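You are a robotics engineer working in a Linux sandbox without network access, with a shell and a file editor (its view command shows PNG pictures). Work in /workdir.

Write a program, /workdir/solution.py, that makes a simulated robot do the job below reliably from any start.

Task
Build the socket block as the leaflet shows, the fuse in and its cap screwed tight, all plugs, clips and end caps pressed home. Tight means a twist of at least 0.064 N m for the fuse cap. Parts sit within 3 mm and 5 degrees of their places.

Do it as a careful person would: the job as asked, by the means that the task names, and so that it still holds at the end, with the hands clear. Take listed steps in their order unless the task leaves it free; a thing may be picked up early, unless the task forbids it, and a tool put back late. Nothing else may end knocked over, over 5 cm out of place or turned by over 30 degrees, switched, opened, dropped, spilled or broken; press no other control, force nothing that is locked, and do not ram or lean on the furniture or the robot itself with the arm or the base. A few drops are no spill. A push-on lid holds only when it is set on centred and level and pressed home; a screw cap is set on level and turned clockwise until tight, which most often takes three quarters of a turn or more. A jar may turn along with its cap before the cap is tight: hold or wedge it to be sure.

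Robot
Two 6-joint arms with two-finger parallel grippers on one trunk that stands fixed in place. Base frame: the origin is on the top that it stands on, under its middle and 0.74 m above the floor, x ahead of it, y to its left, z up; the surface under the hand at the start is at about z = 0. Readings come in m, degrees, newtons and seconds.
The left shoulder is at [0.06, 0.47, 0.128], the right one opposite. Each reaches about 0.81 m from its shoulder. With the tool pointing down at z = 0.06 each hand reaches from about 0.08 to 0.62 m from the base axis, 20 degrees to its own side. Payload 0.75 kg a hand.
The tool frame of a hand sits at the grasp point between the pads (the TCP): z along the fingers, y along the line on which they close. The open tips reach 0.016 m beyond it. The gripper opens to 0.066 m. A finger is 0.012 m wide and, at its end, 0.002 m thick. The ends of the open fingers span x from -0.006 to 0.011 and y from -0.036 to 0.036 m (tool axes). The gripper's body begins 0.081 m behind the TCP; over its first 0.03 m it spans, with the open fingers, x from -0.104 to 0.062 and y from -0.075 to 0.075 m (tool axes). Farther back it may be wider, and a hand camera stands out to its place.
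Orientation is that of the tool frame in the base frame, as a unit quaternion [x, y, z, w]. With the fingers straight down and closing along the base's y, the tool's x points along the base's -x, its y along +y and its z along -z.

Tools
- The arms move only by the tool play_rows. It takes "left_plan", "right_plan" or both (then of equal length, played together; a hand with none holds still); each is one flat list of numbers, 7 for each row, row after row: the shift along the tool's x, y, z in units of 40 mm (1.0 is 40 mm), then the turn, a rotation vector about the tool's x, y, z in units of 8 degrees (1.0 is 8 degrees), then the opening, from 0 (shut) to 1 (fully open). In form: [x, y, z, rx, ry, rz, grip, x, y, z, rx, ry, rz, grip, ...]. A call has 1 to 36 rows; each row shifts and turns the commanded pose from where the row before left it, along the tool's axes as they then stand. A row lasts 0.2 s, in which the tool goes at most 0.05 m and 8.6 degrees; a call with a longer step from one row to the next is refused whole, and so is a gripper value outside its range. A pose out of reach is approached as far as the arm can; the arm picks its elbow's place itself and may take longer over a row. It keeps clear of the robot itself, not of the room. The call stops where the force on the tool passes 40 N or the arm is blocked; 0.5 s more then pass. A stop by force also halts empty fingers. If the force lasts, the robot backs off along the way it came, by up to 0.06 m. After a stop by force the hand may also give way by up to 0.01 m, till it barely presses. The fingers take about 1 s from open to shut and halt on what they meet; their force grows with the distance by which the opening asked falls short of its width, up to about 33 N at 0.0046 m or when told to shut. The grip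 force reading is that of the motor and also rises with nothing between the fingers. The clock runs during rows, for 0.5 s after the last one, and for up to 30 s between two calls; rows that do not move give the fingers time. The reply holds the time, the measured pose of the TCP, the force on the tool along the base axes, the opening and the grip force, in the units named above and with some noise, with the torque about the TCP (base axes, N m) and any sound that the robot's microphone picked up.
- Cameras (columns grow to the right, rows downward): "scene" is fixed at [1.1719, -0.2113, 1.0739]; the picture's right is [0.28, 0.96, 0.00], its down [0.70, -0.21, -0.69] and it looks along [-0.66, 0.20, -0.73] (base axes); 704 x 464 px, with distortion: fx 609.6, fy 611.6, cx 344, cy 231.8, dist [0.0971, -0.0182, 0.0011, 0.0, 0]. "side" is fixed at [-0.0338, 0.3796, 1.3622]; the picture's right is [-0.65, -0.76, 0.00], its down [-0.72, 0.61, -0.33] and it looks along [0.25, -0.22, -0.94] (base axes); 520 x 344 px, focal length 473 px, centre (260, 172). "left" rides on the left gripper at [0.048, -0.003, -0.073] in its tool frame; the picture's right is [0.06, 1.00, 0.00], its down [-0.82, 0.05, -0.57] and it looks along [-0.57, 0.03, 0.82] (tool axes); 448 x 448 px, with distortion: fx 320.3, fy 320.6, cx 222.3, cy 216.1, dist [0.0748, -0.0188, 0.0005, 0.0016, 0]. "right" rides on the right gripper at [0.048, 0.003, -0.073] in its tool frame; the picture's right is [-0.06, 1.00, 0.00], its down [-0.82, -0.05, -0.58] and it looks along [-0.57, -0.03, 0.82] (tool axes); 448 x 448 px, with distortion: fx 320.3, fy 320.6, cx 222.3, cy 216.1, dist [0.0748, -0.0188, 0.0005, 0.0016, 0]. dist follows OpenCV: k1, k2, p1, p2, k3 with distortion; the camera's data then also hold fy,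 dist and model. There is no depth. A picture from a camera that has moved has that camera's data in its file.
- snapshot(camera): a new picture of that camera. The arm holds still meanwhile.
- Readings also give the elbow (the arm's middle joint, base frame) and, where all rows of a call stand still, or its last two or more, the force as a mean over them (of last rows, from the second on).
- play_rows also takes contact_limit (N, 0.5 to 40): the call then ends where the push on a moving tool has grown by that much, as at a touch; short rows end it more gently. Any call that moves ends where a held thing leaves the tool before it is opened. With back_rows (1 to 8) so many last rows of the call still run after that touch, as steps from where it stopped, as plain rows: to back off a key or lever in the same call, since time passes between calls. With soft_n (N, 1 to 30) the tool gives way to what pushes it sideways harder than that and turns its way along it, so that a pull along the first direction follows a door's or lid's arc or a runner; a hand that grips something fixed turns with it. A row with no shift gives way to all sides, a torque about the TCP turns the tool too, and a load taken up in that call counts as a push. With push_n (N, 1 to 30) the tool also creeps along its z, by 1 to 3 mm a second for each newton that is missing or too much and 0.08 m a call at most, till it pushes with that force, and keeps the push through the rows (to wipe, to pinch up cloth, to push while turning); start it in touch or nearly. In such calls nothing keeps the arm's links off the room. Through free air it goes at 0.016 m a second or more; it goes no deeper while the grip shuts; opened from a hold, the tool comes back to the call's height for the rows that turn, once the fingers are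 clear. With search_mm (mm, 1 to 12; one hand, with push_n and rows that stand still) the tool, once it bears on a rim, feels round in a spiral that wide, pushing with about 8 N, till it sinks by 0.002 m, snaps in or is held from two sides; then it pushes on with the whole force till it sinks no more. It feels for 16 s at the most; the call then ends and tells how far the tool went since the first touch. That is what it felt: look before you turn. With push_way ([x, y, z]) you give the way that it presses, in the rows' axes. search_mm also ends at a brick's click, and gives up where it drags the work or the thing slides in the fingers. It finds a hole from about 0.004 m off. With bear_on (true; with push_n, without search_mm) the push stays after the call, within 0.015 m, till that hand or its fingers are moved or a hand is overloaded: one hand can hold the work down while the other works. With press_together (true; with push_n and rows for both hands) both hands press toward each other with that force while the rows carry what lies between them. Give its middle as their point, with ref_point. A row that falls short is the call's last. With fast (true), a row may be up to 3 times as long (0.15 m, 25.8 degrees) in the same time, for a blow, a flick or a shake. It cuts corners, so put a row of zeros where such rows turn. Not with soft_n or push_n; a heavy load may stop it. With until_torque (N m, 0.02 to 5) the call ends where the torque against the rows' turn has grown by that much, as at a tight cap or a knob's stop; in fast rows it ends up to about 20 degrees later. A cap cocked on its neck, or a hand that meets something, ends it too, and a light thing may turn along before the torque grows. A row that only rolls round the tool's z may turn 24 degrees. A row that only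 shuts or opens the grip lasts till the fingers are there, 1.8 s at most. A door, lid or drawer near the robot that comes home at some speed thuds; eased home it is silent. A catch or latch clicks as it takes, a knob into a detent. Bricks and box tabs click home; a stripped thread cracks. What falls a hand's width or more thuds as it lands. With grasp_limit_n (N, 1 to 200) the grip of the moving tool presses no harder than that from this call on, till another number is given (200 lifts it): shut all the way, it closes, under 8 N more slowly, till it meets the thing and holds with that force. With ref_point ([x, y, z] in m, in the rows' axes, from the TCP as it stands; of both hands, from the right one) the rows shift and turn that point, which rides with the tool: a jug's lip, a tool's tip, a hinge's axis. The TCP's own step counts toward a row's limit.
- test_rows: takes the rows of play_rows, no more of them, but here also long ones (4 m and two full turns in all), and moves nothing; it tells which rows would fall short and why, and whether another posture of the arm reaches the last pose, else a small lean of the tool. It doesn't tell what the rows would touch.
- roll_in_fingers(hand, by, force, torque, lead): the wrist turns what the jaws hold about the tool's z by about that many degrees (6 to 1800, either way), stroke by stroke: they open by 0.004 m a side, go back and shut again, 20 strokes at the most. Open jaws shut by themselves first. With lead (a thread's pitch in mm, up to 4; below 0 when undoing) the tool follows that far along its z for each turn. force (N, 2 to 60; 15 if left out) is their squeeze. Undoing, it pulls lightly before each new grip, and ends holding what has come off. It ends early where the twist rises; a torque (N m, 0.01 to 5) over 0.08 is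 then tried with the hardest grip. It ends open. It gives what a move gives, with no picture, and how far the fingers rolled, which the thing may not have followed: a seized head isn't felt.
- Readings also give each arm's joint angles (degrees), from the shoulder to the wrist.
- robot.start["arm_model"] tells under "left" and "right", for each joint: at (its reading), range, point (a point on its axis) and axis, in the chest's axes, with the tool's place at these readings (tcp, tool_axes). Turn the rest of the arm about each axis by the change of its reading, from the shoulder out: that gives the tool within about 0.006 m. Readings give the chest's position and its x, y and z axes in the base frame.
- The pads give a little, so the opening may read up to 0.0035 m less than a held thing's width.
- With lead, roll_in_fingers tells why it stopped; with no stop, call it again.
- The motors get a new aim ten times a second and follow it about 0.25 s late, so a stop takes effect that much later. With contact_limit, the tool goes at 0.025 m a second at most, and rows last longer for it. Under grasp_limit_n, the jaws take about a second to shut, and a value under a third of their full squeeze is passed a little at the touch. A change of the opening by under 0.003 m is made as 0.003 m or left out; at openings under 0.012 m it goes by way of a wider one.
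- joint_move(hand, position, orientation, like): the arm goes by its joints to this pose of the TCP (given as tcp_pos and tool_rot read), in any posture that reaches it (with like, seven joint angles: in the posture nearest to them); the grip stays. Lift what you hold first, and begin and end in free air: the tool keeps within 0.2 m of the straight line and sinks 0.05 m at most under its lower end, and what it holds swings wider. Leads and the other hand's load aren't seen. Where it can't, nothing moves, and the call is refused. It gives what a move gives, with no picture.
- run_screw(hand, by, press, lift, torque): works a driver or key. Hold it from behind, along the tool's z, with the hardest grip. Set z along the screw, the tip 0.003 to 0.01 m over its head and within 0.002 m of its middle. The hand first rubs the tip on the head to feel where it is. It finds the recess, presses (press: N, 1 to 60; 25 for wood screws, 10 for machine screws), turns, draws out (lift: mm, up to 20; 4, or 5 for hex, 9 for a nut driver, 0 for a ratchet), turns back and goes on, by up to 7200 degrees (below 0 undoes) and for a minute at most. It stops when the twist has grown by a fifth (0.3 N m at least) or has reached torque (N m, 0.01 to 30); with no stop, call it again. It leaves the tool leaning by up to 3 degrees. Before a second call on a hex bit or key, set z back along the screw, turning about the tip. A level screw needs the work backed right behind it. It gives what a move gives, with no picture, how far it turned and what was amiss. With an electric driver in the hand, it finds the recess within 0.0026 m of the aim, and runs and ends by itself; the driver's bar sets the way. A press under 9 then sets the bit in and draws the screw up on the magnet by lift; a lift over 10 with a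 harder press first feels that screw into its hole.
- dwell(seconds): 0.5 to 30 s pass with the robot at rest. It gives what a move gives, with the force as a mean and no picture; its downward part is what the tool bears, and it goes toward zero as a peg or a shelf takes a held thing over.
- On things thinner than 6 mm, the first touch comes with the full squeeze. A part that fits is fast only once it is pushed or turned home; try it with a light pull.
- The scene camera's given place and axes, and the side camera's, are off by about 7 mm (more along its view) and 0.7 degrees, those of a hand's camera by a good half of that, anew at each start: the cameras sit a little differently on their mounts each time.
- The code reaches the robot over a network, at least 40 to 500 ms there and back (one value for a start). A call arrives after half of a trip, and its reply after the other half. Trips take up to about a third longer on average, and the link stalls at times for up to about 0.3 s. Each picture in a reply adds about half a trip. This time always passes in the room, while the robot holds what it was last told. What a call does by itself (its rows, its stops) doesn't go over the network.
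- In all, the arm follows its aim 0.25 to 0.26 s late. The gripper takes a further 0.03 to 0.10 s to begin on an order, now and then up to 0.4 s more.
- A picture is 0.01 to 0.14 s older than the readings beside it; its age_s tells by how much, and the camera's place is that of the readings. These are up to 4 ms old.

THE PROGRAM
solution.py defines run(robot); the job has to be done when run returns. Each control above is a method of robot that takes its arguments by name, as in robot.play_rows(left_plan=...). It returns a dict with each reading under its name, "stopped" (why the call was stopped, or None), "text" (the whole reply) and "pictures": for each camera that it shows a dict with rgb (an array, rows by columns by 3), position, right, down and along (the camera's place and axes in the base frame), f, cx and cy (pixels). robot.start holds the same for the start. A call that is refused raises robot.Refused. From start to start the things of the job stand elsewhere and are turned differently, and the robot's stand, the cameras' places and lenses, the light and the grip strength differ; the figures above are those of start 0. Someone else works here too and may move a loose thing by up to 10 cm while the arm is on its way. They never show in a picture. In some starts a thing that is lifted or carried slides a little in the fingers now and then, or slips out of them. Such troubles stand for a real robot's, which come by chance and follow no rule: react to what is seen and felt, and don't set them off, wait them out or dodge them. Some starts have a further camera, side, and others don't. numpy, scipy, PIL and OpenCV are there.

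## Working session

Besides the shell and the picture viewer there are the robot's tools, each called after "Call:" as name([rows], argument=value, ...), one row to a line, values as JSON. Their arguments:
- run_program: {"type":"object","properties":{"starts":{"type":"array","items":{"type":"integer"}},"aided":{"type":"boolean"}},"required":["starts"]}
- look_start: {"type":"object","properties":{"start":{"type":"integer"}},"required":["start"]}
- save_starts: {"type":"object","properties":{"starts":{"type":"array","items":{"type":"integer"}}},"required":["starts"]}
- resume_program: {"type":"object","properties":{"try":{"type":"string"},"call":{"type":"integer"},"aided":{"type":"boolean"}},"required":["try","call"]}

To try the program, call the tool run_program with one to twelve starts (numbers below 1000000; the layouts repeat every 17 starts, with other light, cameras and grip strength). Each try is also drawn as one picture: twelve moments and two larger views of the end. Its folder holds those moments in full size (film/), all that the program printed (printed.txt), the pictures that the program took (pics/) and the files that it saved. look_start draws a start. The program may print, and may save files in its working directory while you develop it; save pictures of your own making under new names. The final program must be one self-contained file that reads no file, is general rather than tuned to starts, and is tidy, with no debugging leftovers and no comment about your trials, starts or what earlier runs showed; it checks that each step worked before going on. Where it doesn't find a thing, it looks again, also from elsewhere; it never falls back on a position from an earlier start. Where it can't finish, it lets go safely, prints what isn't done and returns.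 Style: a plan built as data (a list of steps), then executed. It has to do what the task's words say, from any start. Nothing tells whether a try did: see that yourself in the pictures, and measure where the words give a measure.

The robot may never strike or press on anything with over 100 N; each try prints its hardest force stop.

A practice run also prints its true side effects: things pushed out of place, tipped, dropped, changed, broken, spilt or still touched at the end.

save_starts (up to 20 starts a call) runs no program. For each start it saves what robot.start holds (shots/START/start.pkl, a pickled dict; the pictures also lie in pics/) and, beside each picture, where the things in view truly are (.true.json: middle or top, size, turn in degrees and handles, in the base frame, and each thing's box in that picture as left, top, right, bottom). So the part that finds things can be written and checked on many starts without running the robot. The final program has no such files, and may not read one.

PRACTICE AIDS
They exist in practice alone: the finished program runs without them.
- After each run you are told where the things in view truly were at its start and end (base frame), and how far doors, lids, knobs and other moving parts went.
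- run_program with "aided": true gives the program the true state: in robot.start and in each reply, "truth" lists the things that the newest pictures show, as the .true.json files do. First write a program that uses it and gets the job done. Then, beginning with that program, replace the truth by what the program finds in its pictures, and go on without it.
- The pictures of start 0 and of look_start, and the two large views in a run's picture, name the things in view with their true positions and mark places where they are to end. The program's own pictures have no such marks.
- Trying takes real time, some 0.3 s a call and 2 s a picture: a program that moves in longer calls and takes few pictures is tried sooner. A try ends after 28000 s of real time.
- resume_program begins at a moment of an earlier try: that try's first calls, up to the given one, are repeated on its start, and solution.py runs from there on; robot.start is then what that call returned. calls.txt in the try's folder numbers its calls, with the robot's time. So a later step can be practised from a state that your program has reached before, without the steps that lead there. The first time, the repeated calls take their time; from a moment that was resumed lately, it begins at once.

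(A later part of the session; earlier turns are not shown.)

```bash
cd /workdir; cat src/k_job.py
```

```text
# ---------------------------------------------------------------- the job

class Step(collections.namedtuple("Step", "action part carrier place aside clear", defaults=(0.0, 12.0))):
    """One step: place is the part's final pose in its carrier's frame; it comes from clear above, and from aside along the rail."""

    @property
    def key(self):
        return self.part, self.place[1, 3]


def seat(x, y, z, yaw):
    return shift(x, y, z) @ turn(EZ, yaw)


MODULES = ("switch module", "white outlet", "grey outlet", "red outlet", "charger module", "data module")
PLAN = [
    Step("press", "end cap", "rail", seat(0, 160.3, 33.9, 90), 2.5, 14),
    *(Step("slide", name, "rail", seat(0, 125.6 - 49.8 * k, 38, -90)) for k, name in enumerate(MODULES)),
    Step("press", "end cap", "rail", seat(0, -160.3, 33.9, 90), -2.5, 14),
    Step("drop", "fuse", "switch module", seat(10.2, 0, 21.5, 0)),
    Step("screw", "fuse cap", "switch module", seat(10.2, 0, 30, 0)),
    Step("press", "clip", "rail", seat(47, 75, 27.9, 90)),
    Step("press", "clip", "rail", seat(47, -75, 27.9, 90)),
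    Step("press", "outlet tester", "white outlet", seat(0, 0, 41, 90)),
    Step("press", "plug timer", "grey outlet", seat(0, 0, 37.1, 90)),
    Step("press", "phone charger", "red outlet", seat(0, 0, 38.8, 90)),
    Step("press", "purple stick", "charger module", seat(-12, 0, 40, 90)),
    Step("press", "pink stick", "charger module", seat(12, 0, 36.8, 90)),
    Step("press", "teal stick", "data module", seat(-12, 0, 38.6, 90)),
    Step("press", "white stick", "data module", seat(12, 0, 42.7, 90)),
]
TRACK, MOUTH = seat(0, 0, 38, -90), -175.1
TIGHT = 0.0
SEATED = spread(1.0, 2.0, 0.3, 0.3, 0.3, 1.2)
MISSES = np.stack(np.meshgrid(np.arange(-4, 4.1, 0.2), np.arange(-4, 4.1, 0.2), indexing="ij"), -1)


def alike(kind, T):
    """The poses that are the same as T to this kind of part."""
    return [T @ turn(EZ, spin) @ pose(S) for S in kind.same for spin in (range(0, 360, 30) if kind.is_round else (0,))]


class Job(Hands):
    """The steps of the leaflet."""

    def __init__(self, robot):
        super().__init__(robot)
        self.chosen = {}

    def named(self, name):
        return next((part for part in self.parts if part.name == name), None)

    def home(self, step):
        return (self.rail if step.carrier == "rail" else self.named(step.carrier).T) @ step.place

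    def choose(self, step):
        """The part for a step: of the loose ones of its kind, the one that is easiest to bring."""
        if step.key not in self.chosen:
            parts = [part for part in self.parts if part.name == step.part and not part.placed]
            goals = alike(parts[0].kind, self.home(step))
            costs = [1e3 if part.T is None or len(parts) == 1 else Planner(self, part, goals, 25).plan()[0] for part in parts]
            self.chosen[step.key] = parts[int(np.argmin(costs))]
        return self.chosen[step.key]

    def refit(self, part, views, cov=SEATED):
        """Fits a part that sits in the block to pictures; returns whether they show it."""
        found = Sighting(part.kind, part.T, *self.evidence(part, views), (8, 5, 3, 2), cov)
        log("measure", part.name, gap(found.T, part.T), found, "at", (inv(self.rail) @ found.T)[:3, 3], f"{heading(found.T[:3, 0]):.1f}", "rail", gap(self.rail, np.eye(4))[[0, 1, 5]])
        shots("measure", views, [(part.kind.shape, found.T)])
        if found.quality > 1.2:
            part.T = found.T
        return found.quality > 1.2

    def measure(self, part, cov=SEATED):
        *_, views = self.circle(part.T[:3, 3], 190, (-50, 50))
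        return self.refit(part, views, cov)

    def aim(self, step, lean):
        """Brings a part over its home and measures it there with both cameras; returns the arm and the part's goal."""
        part = self.choose(step)
        if step.carrier != "rail" and not any(arm.held for arm in self.arms):
            self.measure(self.named(step.carrier))
        for _ in range(3):
            arm, goal = self.fetch(part, alike(part.kind, self.home(step)), lean)
            self.carry(arm, shift(z=part.kind.tip + step.clear) @ goal)
            turns = [R for R in part.kind.lookalikes if abs(width_of(part.kind, R.T @ part.grasp[:3, :3]) - width_of(part.kind, part.grasp)) < 1.5]
            views = self.watch(arm)
            self.inspect(arm, views, [np.eye(3)] if part.sure else turns)
            if step.carrier != "rail":
                self.refit(self.named(step.carrier), views)
            goal = min(alike(part.kind, self.home(step)), key=lambda T: norm(gap(T, arm.load)[3:]))
            if norm(gap(goal, arm.load)[3:]) < 25 and not np.isnan(arm.solve(goal @ part.grasp)).any():
                return arm, goal
        raise Trouble(f"the {part.name} does not come to lie right in a hand")

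    def enter(self, arm, T, forces, aside=0.0):
        """Feels for the opening over the tool's pose T; the part comes down to it from aside."""
        chance, depth = np.exp(-0.5 * (MISSES ** 2).sum(-1) / 0.8 ** 2), arm.held.kind.tip
        arm.follow(arm.line(shift(0, aside, gap(arm.tool, T)[2]) @ T, 10))
        arm.follow(arm.line(shift(0, aside, depth + 3) @ T, 10))
        for _ in range(12):
            best = np.unravel_index(cv2.GaussianBlur(chance, (0, 0), 3).argmax(), chance.shape)
            rim = shift(*MISSES[best], depth) @ T
            if not arm.settle(shift(z=1.8) @ rim, 0.4, 6, (1, 1, 3)):
                return False
            log("  hover", MISSES[best], gap(arm.tool, shift(z=depth) @ T))
            for force in forces:
                arm.follow([arm.solve(shift(z=min(gap(arm.tool, rim)[2], 0.5) - 1.5) @ rim)], force=-force * EZ)
                error = gap(arm.tool, shift(z=depth) @ T)
                log("  feel", force, error, arm.reply[arm.hand + "_ft_force"], arm.sounds)
                if error[2] < -max(2.8, 0.3 * depth) or "snap" in arm.sounds:
                    return True
                if force >= 7 and error[2] > -1.5:
                    break
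            self.check_hold(arm)
            chance *= 1 - 0.85 * np.exp(-0.5 * ((MISSES - error[:2]) ** 2).sum(-1) / 0.6 ** 2)
            arm.follow(arm.line(shift(z=2.5 - error[2]) @ arm.tool), force=np.zeros(3))
        return False

    def push(self, arm, forces):
        """Presses down harder and harder until something snaps home, then eases off."""
        for force in forces:
            if "snap" in arm.sounds or arm.follow([arm.solve(shift(z=-1.5) @ arm.tool)], 1, -force * EZ):
                break
            log("  push", force, arm.tool[:3, 3], arm.reply[arm.hand + "_ft_force"], arm.sounds)
        arm.relax()
        return "snap" in arm.sounds

    def press(self, step):
        arm, goal = self.aim(step, 25)
        part, arm.sounds = arm.held, ""
        if not self.enter(arm, goal @ part.grasp, (0, 2, 4, 7, 10, 13), step.aside):
            raise Trouble(f"the {part.name} finds no way into its place")
        snapped = self.push(arm, (9, 12, 15, 18, 21, 24, 26))
        log("pressed", part.name, snapped, gap(arm.load, goal))
        self.inspect(arm, [self.glance(arm), self.glance(arm.partner)])
        log("seen", gap(arm.load, goal))
        if not snapped and gap(arm.load, goal)[2] > 1.5:
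            raise Trouble(f"the {part.name} does not go home")
        self.release(arm)
        part.placed = True
        self.measure(part, spread(2, 2, 2, 3, 3, 3))
        log("RESULT", part.name, snapped, gap(part.T, goal))

    def drop(self, step):
        arm, goal = self.aim(step, 25)
        part = arm.held
        T = goal @ part.grasp
        if not self.enter(arm, T, (0, 1, 2, 3)):
            raise Trouble(f"the {part.name} finds no way into its holder")
        for force in (1, 2, 3, 4):
            if gap(arm.tool, T)[2] > 2:
                arm.follow(arm.line(T, 4), force=-force * EZ)
            log("  sink", force, gap(arm.tool, T))
        self.release(arm)
        part.placed, part.T = True, shift(z=-6) @ goal
        self.measure(part, spread(0.5, 0.5, 5, 1, 1, 1))
        log("RESULT", part.name, gap(part.T, goal))

    def screw(self, step):
        arm, goal = self.aim(step, 4)
        part = arm.held
        T = goal @ part.grasp
        arm.follow(arm.line(shift(z=part.kind.tip + 3) @ T, 5))
        arm.settle(shift(z=part.kind.tip + 2) @ T, 0.4, 8, (1, 1, 3))
        for force in (0, 2, 4, 6):
            arm.follow(arm.line(T, 3), force=-force * EZ)
            log("  set on", force, gap(arm.tool, T), arm.sounds)
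        self.inspect(arm, [self.glance(arm), self.glance(arm.partner)])
        log("seen", gap(arm.load, goal))
        for _ in range(3):
            arm.take(self.robot.roll_in_fingers(hand=arm.hand, by=720, force=15, torque=0.09, lead=1.5))
            log("rolled", gap(arm.tool, T), arm.reply["text"][-700:])
            if arm.reply["stopped"]:
                break
        arm.lose_aim()
        arm.opening = arm.width
        part.T, part.placed, arm.held = arm.load, True, None
        self.withdraw(arm)
        self.measure(part, spread(1, 1, 3, 2, 2, 2))
        log("RESULT", part.name, gap(part.T, goal))

    def along(self, arm):
        """Where the module in the hand is, across the rail and along it."""
        return (inv(self.rail) @ arm.load)[:2, 3]

    def on_rail(self, arm, x, y, z=-0.5):
        return self.rail @ shift(x, y, z) @ TRACK @ arm.held.grasp

    def advance(self, arm, x, y, force):
        """Slides the module in the hand over the floor of the rail; returns by how much it lags."""
        way = np.sign(y - self.along(arm)[1])
        if arm.follow(arm.line(self.on_rail(arm, x, y), 7), 1, way * force * EY - 1.5 * EZ):
            raise Trouble(f"the {arm.held.name} is jammed")
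        self.check_hold(arm)
        log("  slide to", round(y, 1), round(x, 1), force, gap(arm.tool, self.on_rail(arm, x, y, 0)), arm.reply[arm.hand + "_ft_force"])
        return way * (y - self.along(arm)[1])

    def regrasp(self, arm):
        """Lets the module lie down flat on the pad, and takes it anew."""
        part = arm.held
        arm.relax()
        arm.grip(arm.width + 6)
        level = self.rail @ shift(*self.along(arm)) @ turn(EZ, heading((inv(self.rail) @ arm.load)[:3, 1])) @ TRACK
        found = Sighting(part.kind, level, *self.evidence(part, [self.glance(arm)]), (8, 5, 3, 2), spread(2, 2, 0.1, 0.1, 0.1, 2))
        arm.grip(0)
        before, part.grasp = part.grasp, pinched(part.kind, inv(found.T) @ arm.tool)
        log("regrasp", found, gap(inv(part.grasp), inv(before)), f"width {arm.width:.1f}", "rail", gap(self.rail, np.eye(4))[[0, 1, 5]])
        self.check_hold(arm)

    def thread(self, arm):
        """Feels for the way under the rail's lips."""
        offsets = MISSES[:, 0, 0]
        chance = np.exp(-0.5 * (offsets / 0.8) ** 2)
        for _ in range(12):
            x = offsets[np.convolve(chance, np.hanning(9), "same").argmax()]
            arm.follow(arm.line(self.on_rail(arm, x, MOUTH - 3.5, 2)))
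            arm.settle(self.on_rail(arm, x, MOUTH - 3.5, 1.5), 0.35, 6, (1, 3, 3))
            for force in (0.5, 2, 3):
                if gap(arm.tool, self.on_rail(arm, x, MOUTH, 0))[2] > 0.3:
                    arm.follow(arm.line(self.on_rail(arm, x, MOUTH - 3, -1)), force=-force * EZ)
            tried = self.along(arm)[0]
            log("  on pad", round(x, 1), gap(arm.tool, self.on_rail(arm, 0, MOUTH, 0)))
            if self.advance(arm, x, MOUTH + 6, 0.5) < 4.5 and self.advance(arm, x, MOUTH + 11, 1) < 5:
                return True
            chance *= 1 - 0.85 * np.exp(-0.5 * ((offsets - tried) / 0.45) ** 2)
            self.advance(arm, self.along(arm)[0], MOUTH - 4, 0.5)
        return False

    def shove(self, arm, end):
        """Slides the module in the hand along the rail, as far towards the end as the arm goes with ease, and lets it go."""
        stops = np.linspace(self.along(arm)[1], end, 60)
        tools = np.array([self.on_rail(arm, 0, y) for y in stops])
        bends = np.nan_to_num(arm.solve(np.array([tools, tools @ shift(z=-30)]))[..., 2]).min(0)
        end = end if bends.min() > min(24, bends[0] - 2) else stops[np.cumsum(bends < min(34, bends[0] - 1)) == 0][-1]
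        force = 1.0
        while force < 4.5 and abs(end - self.along(arm)[1]) > 0.5:
            here = self.along(arm)[1]
            lag = self.advance(arm, 0, np.clip(end, here - 25, here + 25), force)
            force += 0.7 * (lag > 3.5 or abs(end - here) < 3.5)
        arm.relax()
        self.release(arm)

    def slide(self, step):
        part = self.choose(step)
        if not part.placed:
            arm, entry = self.fetch(part, [self.rail @ shift(y=MOUTH - 9) @ TRACK], 25, self.home(step))
            self.lower(arm, entry)
            self.regrasp(arm)
            if not self.thread(arm):
                raise Trouble(f"the {part.name} does not go under the rail's lips")
            part.placed = True
            self.shove(arm, step.place[1, 3] + TIGHT)
        for _ in range(4):
            if self.measure(part) and abs(gap(self.home(step), part.T)[1]) < 1.2 + 2 * TIGHT:
                log("RESULT", part.name, gap(part.T, self.home(step)))
                return
            cost, arm, grasp = Planner(self, part, [self.home(step)], 25, self.home(step)).direct()
            log("direct", cost, arm.hand)
            if not np.isfinite(cost):
                raise Trouble(f"no hand can slide the {part.name} on")
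            self.take(arm, part, grasp)
            self.shove(arm, step.place[1, 3] + TIGHT)
        raise Trouble(f"the {part.name} does not slide home")

    def recover(self):
        """Lifts the hands clear after a step went wrong; what is in its place is let go first."""
        for arm in sorted(self.arms, key=lambda a: -a.tool[2, 3]):
            if arm.held is not None and arm.held.placed:
                self.release(arm)
            elif not arm.parked and arm.tool[2, 3] < 130:
                arm.follow(arm.line(shift(z=30) @ arm.tool, 6), force=np.zeros(3))

    def perform(self, step):
        for _ in range(4):
            try:
                getattr(self, step.action)(step)
                return True
            except Trouble as trouble:
                log("TROUBLE", trouble)
                self.recover()
        return False
```

```bash
cd /workdir; cat src/f_arm.py src/h_cell.py
```

```text
# ---------------------------------------------------------------- one arm

OPEN = 66.0


def read_pose(reply, hand):
    return pose(Rotation.from_quat(reply[hand + "_tool_rot"]).as_matrix(), 1000 * np.array(reply[hand + "_tcp_pos"], float))


class Arm:
    """Drives one arm in joint space, against the play that friction gives each joint."""
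    PLAY = np.array([0.12, 0.7, 0.4, 0.13, 0.2, 0.13])
    PLAY_PER_LOAD = np.array([0, 0.05, 0, 0, 0, 0])
    SAG, SAG_PER_LOAD = np.array([0, 1.0, 0, 0, 0, 0]), np.array([0, -0.22, 0, 0, 0, 0])
    STIFFNESS = np.array([0.75, 4.6, 3.96, 0.175, 0.65, 0.18])
    WAIST = 76.2

    def __init__(self, robot, hand, calibration):
        start = robot.start
        self.robot, self.hand, self.calibration = robot, hand, calibration
        self.index, self.side = HANDS.index(hand), 1 if hand == "left" else -1
        self.chain = Chain(start["arm_model"][hand], pose(np.array(start["chest axes"], float).T,
                                                          1000 * np.array(start["chest position"], float)))
        self.limits = self.chain.limits + (6, -6)
        self.limits[0], self.limits[2, 0], self.limits[4, 0] = (2 - self.WAIST, self.WAIST - 2), 14, 14
        self.sounds, self.partner = "", None
        self.note(start)
        self.command, self.opening = self.reading, OPEN
        self.centre, self.slack = np.zeros(6), self.PLAY
        view = View(start["pictures"][hand])
        self.given_mount = inv(self.reading) @ view.read
        self.mount = find_mount(view, self.given_mount, self.width).T
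        self.held = None
        self.parked = self.adrift = False

    def take(self, reply):
        self.note(reply)
        self.partner.note(reply)

    def note(self, reply):
        self.reply = reply
        self.sounds += str(reply.get("heard") or "")
        self.reading = read_pose(reply, self.hand)
        self.q = self.chain.inverse(self.reading)
        self.width = 1000 * reply[self.hand + "_width"]

    @property
    def tool(self):
        return self.place(self.q)

    @property
    def load(self):
        """The pose of the part in the hand."""
        return self.tool @ inv(self.held.grasp)

    def place(self, q):
        return self.calibration.place(self, q)

    def solve(self, T):
        """The joint readings for a true pose of the tool; NaN where the arm cannot take it."""
        q = self.calibration.solve(self, T)
        inside = ((q > self.limits[:, 0]) & (q < self.limits[:, 1])).all(-1)
        return np.where(inside[..., None], q, np.nan)

    def offset(self, q, way):
        """How far the joints' aim must lie from q for them to get there going this way."""
        loads = self.chain.loads(q)
        return self.centre + self.SAG + self.SAG_PER_LOAD * loads + way * (self.slack + self.PLAY_PER_LOAD * np.abs(loads))

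    def send(self, commands, **options):
        """Plays commanded poses, one row each; returns why the robot stopped, or None."""
        rows, poses, last = [], [], self.command
        for T in commands:
            step = gap(T, last)
            count = max(1, int(np.ceil(max(norm(step[:3]) / 48, norm(step[3:]) / 8.3))))
            for goal in [moved(last, step * (k + 1) / count) for k in range(count)]:
                local = inv(last) @ goal
                rows.append([*local[:3, 3] / 40, *logv(local) / 8, self.opening / OPEN])
                poses.append(goal)
                last = goal
        for k in range(0, len(rows), 36):
            plan = [float(v) for row in rows[k:k + 36] for v in row]
            self.take(self.robot.play_rows(**{self.hand + "_plan": plan}, **options))
            self.command = poses[k:k + 36][-1]
            stopped = self.reply["stopped"] or next((key for key in self.reply if "out of reach" in key), None)
            if stopped:
                log("STOPPED", self.hand, stopped)
                self.lose_aim()
                return stopped
        return None

    def lose_aim(self):
        """Notes that the robot has changed its aim by itself."""
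        self.command, self.adrift, self.centre = self.reading, True, np.zeros(6)

    def regain_aim(self):
        """Tells the robot its aim outright; for free air only."""
        T = self.chain.forward(self.q + self.offset(self.q, 0))[0]
        with contextlib.suppress(self.robot.Refused):
            self.take(self.robot.joint_move(hand=self.hand, position=(T[:3, 3] / 1000).tolist(), like=self.reply[self.hand + "_joint angles"],
                                            orientation=Rotation.from_matrix(T[:3, :3]).as_quat().tolist()))
            self.command, self.adrift = T, False

    def follow(self, path, still=0, force=None):
        """Takes the joints along a path, pressing with a force in newtons if one is given.

        After a move through free air the joints' offsets are measured anew.
        """
        commands, anchor = [], self.q
        for q in path:
            anchor = np.clip(anchor, q - 0.12, q + 0.12)
            way = (q - anchor) / 0.12
            aim = q + self.offset(q, way) + (0 if force is None else self.lead(q, force))
            aim[0] = np.clip(aim[0], -self.WAIST, self.WAIST)
            commands.append(self.chain.forward(aim)[0])
        self.parked = False
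        stopped = self.send(commands + commands[-1:] * still)
        note(way=way, force=force, goal=path[-1])
        if force is None and not stopped:
            error = np.clip(path[-1] - self.q, -1, 1)
            self.centre = np.clip(0.95 * self.centre + 0.6 * error, -1.3, 1.3)
            self.slack = np.clip(self.slack + 0.06 * way * error, 0.5 * self.PLAY, 2 * self.PLAY)
        return stopped

    def lead(self, q, force):
        """How far the joints' aim must lie ahead of them for the tool to press with this force."""
        local = self.calibration.base[:3, :3].T @ force
        return np.degrees(self.chain.jacobian(q)[:3].T @ local) / 1000 / self.STIFFNESS

    def grip(self, opening, **options):
        self.opening = float(np.clip(opening, 12.5, OPEN)) if opening else 0.0
        self.send([self.command], **options)

    def spaced(self, stops, pace=40.0, twist=8.0):
        """Joint angles along straight joint moves through the stops, at most pace apart."""
        path = []
        for a, b in zip(stops, stops[1:]):
            T = self.chain.forward(np.linspace(a, b, 7))[0]
            steps = np.array([gap(B, A) for A, B in zip(T, T[1:])])
            count = 6 * max(np.linalg.norm(steps[:, :3], axis=1).max() / pace, np.linalg.norm(steps[:, 3:], axis=1).max() / twist)
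            path += list(np.linspace(a, b, int(count) + 2)[1:])

    def line(self, T, pace=10.0):
        """Joint angles along a straight move of the tool, as far as the arm reaches."""
        start = self.tool
        step = gap(T, start)
        count = int(max(norm(step[:3]) / pace, norm(step[3:]) / 5)) + 1
        path = self.calibration.solve(self, np.array([moved(start, step * (k + 1) / count) for k in range(count)]))
        path = path[np.cumsum(~(path[:, 2] > 8)) == 0]
        return path if len(path) else np.array([self.q])

    def settle(self, T, tolerance=0.6, tries=5, slack=(1, 1, 1)):
        """Brings the tool onto T by small corrections, unless something holds it back; slack widens the tolerance by axis."""
        before = np.inf
        for k in range(tries):
            error = gap(T, self.tool)
            if max(norm(error[:3] / slack), 0.5 * norm(error[3:])) < tolerance * (1 + 0.15 * k):
                break
            if k > 1 and norm(error[:3]) > max(2.5, 0.8 * before) and error[:3] @ last[:3] > 0.8 * before ** 2:
                log("  BLOCKED", self.hand, error, self.reply[self.hand + "_ft_force"])
                self.centre = np.zeros(6)
                self.relax()
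                return False
            before, last = norm(error[:3]), error
            self.follow(self.line(T, 40))
        return True

    def relax(self):
        self.follow([self.q], force=np.zeros(3))

    def solids(self, q=None):
        """The gripper and the forearm as obstacles."""
        q = self.q if q is None else q
        T = self.place(q)
        base = self.calibration.frames(self.calibration.state[self.index])[0]
        points = apply(base, self.chain.forward(q)[1])
        out = [solid.at(T) for solid in make_gripper(round(self.width))]
        for a, b in ((points[1], points[2]), (points[2], points[4])):
            out.append(Solid(corners((-45, -45, -40), (45, 45, norm(b - a) + 30))).at(pose(axes(b - a, np.cross(EZ, b - a)), a)))
        return out

    def snap(self):
        """A picture from the hand camera, with the fingers masked, and the joint readings that go with it."""
        view = View(self.robot.snapshot(camera=self.hand)["pictures"][self.hand])
        view.blockers = [] if self.partner.parked else [(Hand(self.partner.width), self.partner.tool)]
        view.arm, view.q, view.opening = self, self.chain.inverse(view.read @ inv(self.given_mount)), self.width
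        view.mask_fingers(self.mount, self.width)
        self.q = view.q
        return view


# ---------------------------------------------------------------- the work cell: seeing and moving

# Where the left camera looks (x, y) and which way it faces; the right one mirrors that.
SURVEY = ((180, 420, 150), (120, 180, 120), (-120, 180, 90), (0, 180, 60), (-60, 300, 0), (-120, 90, 0), (0, 420, -60),
          (180, 420, -90), (-120, 420, -90), (60, 150, -90), (120, 300, -180))
RAIL_PLAY = np.array([1.6, 1.4, 0.6])


@functools.lru_cache(maxsize=None)
def gripper_skin(width, sweep=0.0):
    """Points on the gripper, and the room that each needs beyond the fingertips'."""
    solids = make_gripper(width, sweep)
    spacings = (4, 13, 4, 13, 22, 18, 40)
    skins = [solid.skin(spacing) for solid, spacing in zip(solids, spacings)]
    return np.concatenate(skins), np.concatenate([np.full(len(s), min(0.4 * (d - 4), 7)) for s, d in zip(skins, spacings)])


class Part:
    """One part of the kit: T is its pose where it rests, grasp the tool's pose in its frame while it is held."""

    def __init__(self, name):
        self.name, self.kind = name, KINDS[name]
        self.T = self.grasp = self.last = None
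        self.placed, self.sure, self.failures = False, False, []

    @property
    def body(self):
        return self.kind.shape, self.T

    def solids(self, T=None):
        return [solid.at(self.T if T is None else T) for solid in self.kind.shape.solids]


class Cell:
    """Both arms, and what is known of the table."""

    def __init__(self, robot):
        self.robot = robot
        self.calibration = Calibration(find_base(View(robot.start["pictures"]["scene"])))
        self.arms = [Arm(robot, hand, self.calibration) for hand in HANDS]
        self.arms[0].partner, self.arms[1].partner = self.arms[::-1]
        self.rail = np.eye(4)
        self.parts = []
        self.white = dict.fromkeys(HANDS)
        self.clutter = make_surroundings() + [solid.at(self.calibration.base) for solid in make_robot_feet()]

    def resting(self, but=()):
        return [part for part in self.parts if part.T is not None and part not in but]

    def obstacles(self, arm=None, but=()):
        """All that stands on the table, and the other arm if one is named."""
        solids = BOARD.solids + [solid.at(self.rail) for solid in RAIL.solids] + self.clutter
        return sum((part.solids() for part in self.resting(but)), solids + (arm.partner.solids() if arm else []))

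    def bodies(self, but=()):
        """The parts, at rest or in a hand, as (shape, pose)."""
        held = [(arm.held.kind.shape, arm.load) for arm in self.arms if arm.held is not None and arm.held not in but]
        return [part.body for part in self.resting(but)] + held

    def room(self, arm, path, solids):
        """The clearance of the hand and its load at each of the joint angles."""
        points, pad = gripper_skin(round(max(arm.width, arm.opening)))
        if arm.held is not None:
            load = apply(inv(arm.held.grasp), arm.held.kind.skin)
            points, pad = np.r_[points, load], np.r_[pad, np.zeros(len(load))]
        return (clearance(apply(arm.place(path), points), solids) - pad).min(-1)

    def route(self, arm, goal):
        """Stops of a free way from the arm's joints to the goal's, or None."""
        solids = self.obstacles(arm)
        ends = np.array([arm.q, goal])
        tools = arm.place(ends)
        wanted = np.minimum(self.room(arm, ends, solids) - 1, 14)
        options = [[]]
        for lift in (25, 60, 110, 170):
            height = tools[:, 2, 3].max() + lift
            a, b = (arm.solve(shift(z=height - T[2, 3]) @ T) for T in tools)
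            options += [[a], [b], [a, b]]
        rest = self.rest(arm)
        backs = [arm.solve(T @ shift(z=-60)) for T in tools]
        options += [[backs[0]], [backs[1]], backs, [rest], [backs[0], rest], [rest, backs[1]], [backs[0], rest, backs[1]]]
        for vias in options:
            stops = [arm.q, *vias, goal]
            if not np.isnan(stops).any():
                path = arm.spaced(stops, 16, 7)
                away = np.linalg.norm(arm.place(path)[:, None, :3, 3] - tools[:, :3, 3], axis=2)
                if (self.room(arm, path, solids) > np.minimum((wanted + 0.15 * away).min(1), 14)).all():
                    return stops
        return None

    def travel(self, arm, goal, still=1):
        if arm.adrift:
            arm.regain_aim()
        stops = self.route(arm, goal)
        if stops is None:
            raise Trouble(f"no free way for the {arm.hand} arm")
        if arm.follow(arm.spaced(stops), still):
            raise Trouble(f"the {arm.hand} arm met something")

    def rest(self, arm):
        return np.array([-22.0 * arm.side, -88, 80, 0, 98, 0])

    def park(self, arm):
        if not arm.parked:
            self.travel(arm, self.rest(arm), 0)
            arm.parked = True

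    def register(self, view, guess=None, wide=False):
        """Fits the picture's camera to the board and the rail, from what the readings lead one to expect."""
        node, H = self.calibration.camera(view.arm, view.q)
        blockers = self.bodies()
        if wide:
            guess = find_camera(view, node.T, node.cov, [(BOARD, np.eye(4)), (RAIL, self.rail)], blockers).T
        node.T = node.T if guess is None else guess
        node.rail = Node(self.rail, spread(0.4, 0.4, 0.01, 0.01, 0.01, 0.12))
        fit([(view, node, BOARD, Node(np.eye(4))), (view, node, RAIL, node.rail)], (6, 4, 3, 2), blockers)
        error = gap(node.T, node.prior)
        node.surprise = float(np.sqrt(error @ node.info @ error))
        node.trusted = node.support > 25 and node.share > 0.45 and node.surprise < 6
        return node, H

    def recapture(self, view):
        """Registers a picture on the guess that the board has been pushed; None if that does not explain it."""
        cov = self.calibration.cov.copy()
        self.calibration.loosen(8, 1.0)
        node, H = self.register(view, wide=True)
        log("recapture", node, gap(node.T, node.prior))
        if node.trusted and node.share > 0.6:
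            return node, H
        self.calibration.cov = cov
        return None

    def locate(self, view, guess=None):
        """Sets the picture's camera pose, and learns from it."""
        node, H = self.register(view)
        if guess is not None:
            node = max(node, self.register(view, guess)[0], key=lambda n: n.support * n.trusted)
        elif node.expected > 150 and not node.trusted:
            node, H = self.recapture(view) or (node, H)
        if node.trusted:
            self.calibration.learn(node, H)
        if node.trusted and guess is None and node.rail.share > 0.5:
            x, y, yaw = np.clip(gap(node.rail.T, np.eye(4))[[0, 1, 5]], -RAIL_PLAY, RAIL_PLAY)
            self.rail = shift(x, y) @ turn(EZ, yaw)
        view.node, view.pose = node, node.T if node.trusted else node.prior
        return view

    def develop(self, view):
        self.white[view.arm.hand] = paint(view, self.rail, self.clutter, self.white[view.arm.hand])
        return view

    def calibrate(self, views):
        """Finds the arms' errors from pictures of which no camera pose is known yet, the clearest first."""
        found = [(view, self.register(view, wide=True)[0]) for view in views]
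        found.sort(key=lambda pair: -pair[1].share * min(pair[1].support, 300))
        for view, node in found:
            self.locate(view, node.T)
        for _ in range(2):
            self.calibration.forget()
            for view, _ in found:
                self.locate(view, view.pose)

    def sights(self, arm, point, distance, leans):
        """Joint angles that show the point above the fingertips, with the ways that the camera faces and the tool's leans."""
        ray = apply(arm.mount, distance * unit(np.array([0, -0.28, 1])))
        bearings, leans = np.array(list(itertools.product(range(-180, 180, 10), leans))).T
        T = np.tile(np.eye(4), (len(leans), 1, 1))
        T[:, :3, :3] = spins(2, bearings) @ spins(1, -leans) @ DOWN
        T[:, :3, 3] = point - T[:, :3, :3] @ ray
        q = arm.solve(T)
        reached = ~np.isnan(q).any(1)
        return q[reached], bearings[reached], leans[reached]

    def look_from(self, arm, choices):
        """A picture from the first of these joint angles that is free."""
        solids = self.obstacles(arm)
        for q in choices:
            if self.room(arm, q, solids) > 14 and self.route(arm, q) is not None:
                self.travel(arm, q, 2)
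                return arm.snap()
        raise Trouble(f"the {arm.hand} camera finds no place to look from")

    def look(self, arm, point, distance, bearing, lean=0):
        q, bearings, leans = self.sights(arm, np.asarray(point, float), distance, (0, 15, -15, 30))
        return self.look_from(arm, q[np.argsort(np.abs(wrap(bearings - bearing)) + 3 * np.abs(leans - lean))])

    def see(self, arm, point, distance, bearing):
        return self.develop(self.locate(self.look(arm, point, distance, bearing)))

    def survey(self):
        """Pictures of the whole table from both hands."""
        views = []
        for arm in self.arms:
            self.park(arm.partner)
            views += [self.look(arm, (x, y * arm.side, BOARD_TOP), 340, bearing * arm.side, -15) for x, y, bearing in SURVEY]
            self.park(arm)
        self.calibrate(views)
        return [self.develop(view) for view in views]

    def find_all(self, parts, views):
        for part in parts:
            found = search(part.kind, views, self.bodies())
            part.T = found.T if found and found.quality > 1.3 else None
        for part in parts:
            if part.T is not None:
                known = self.bodies([part])
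                evidences = clearest([Evidence(view, part.kind.colour, known) for view in views], part.T[:3, 3], norm(part.kind.half), 8)
                part.T = identify(part.kind, part.T, evidences, [*known, (BOARD, np.eye(4))]).T
```

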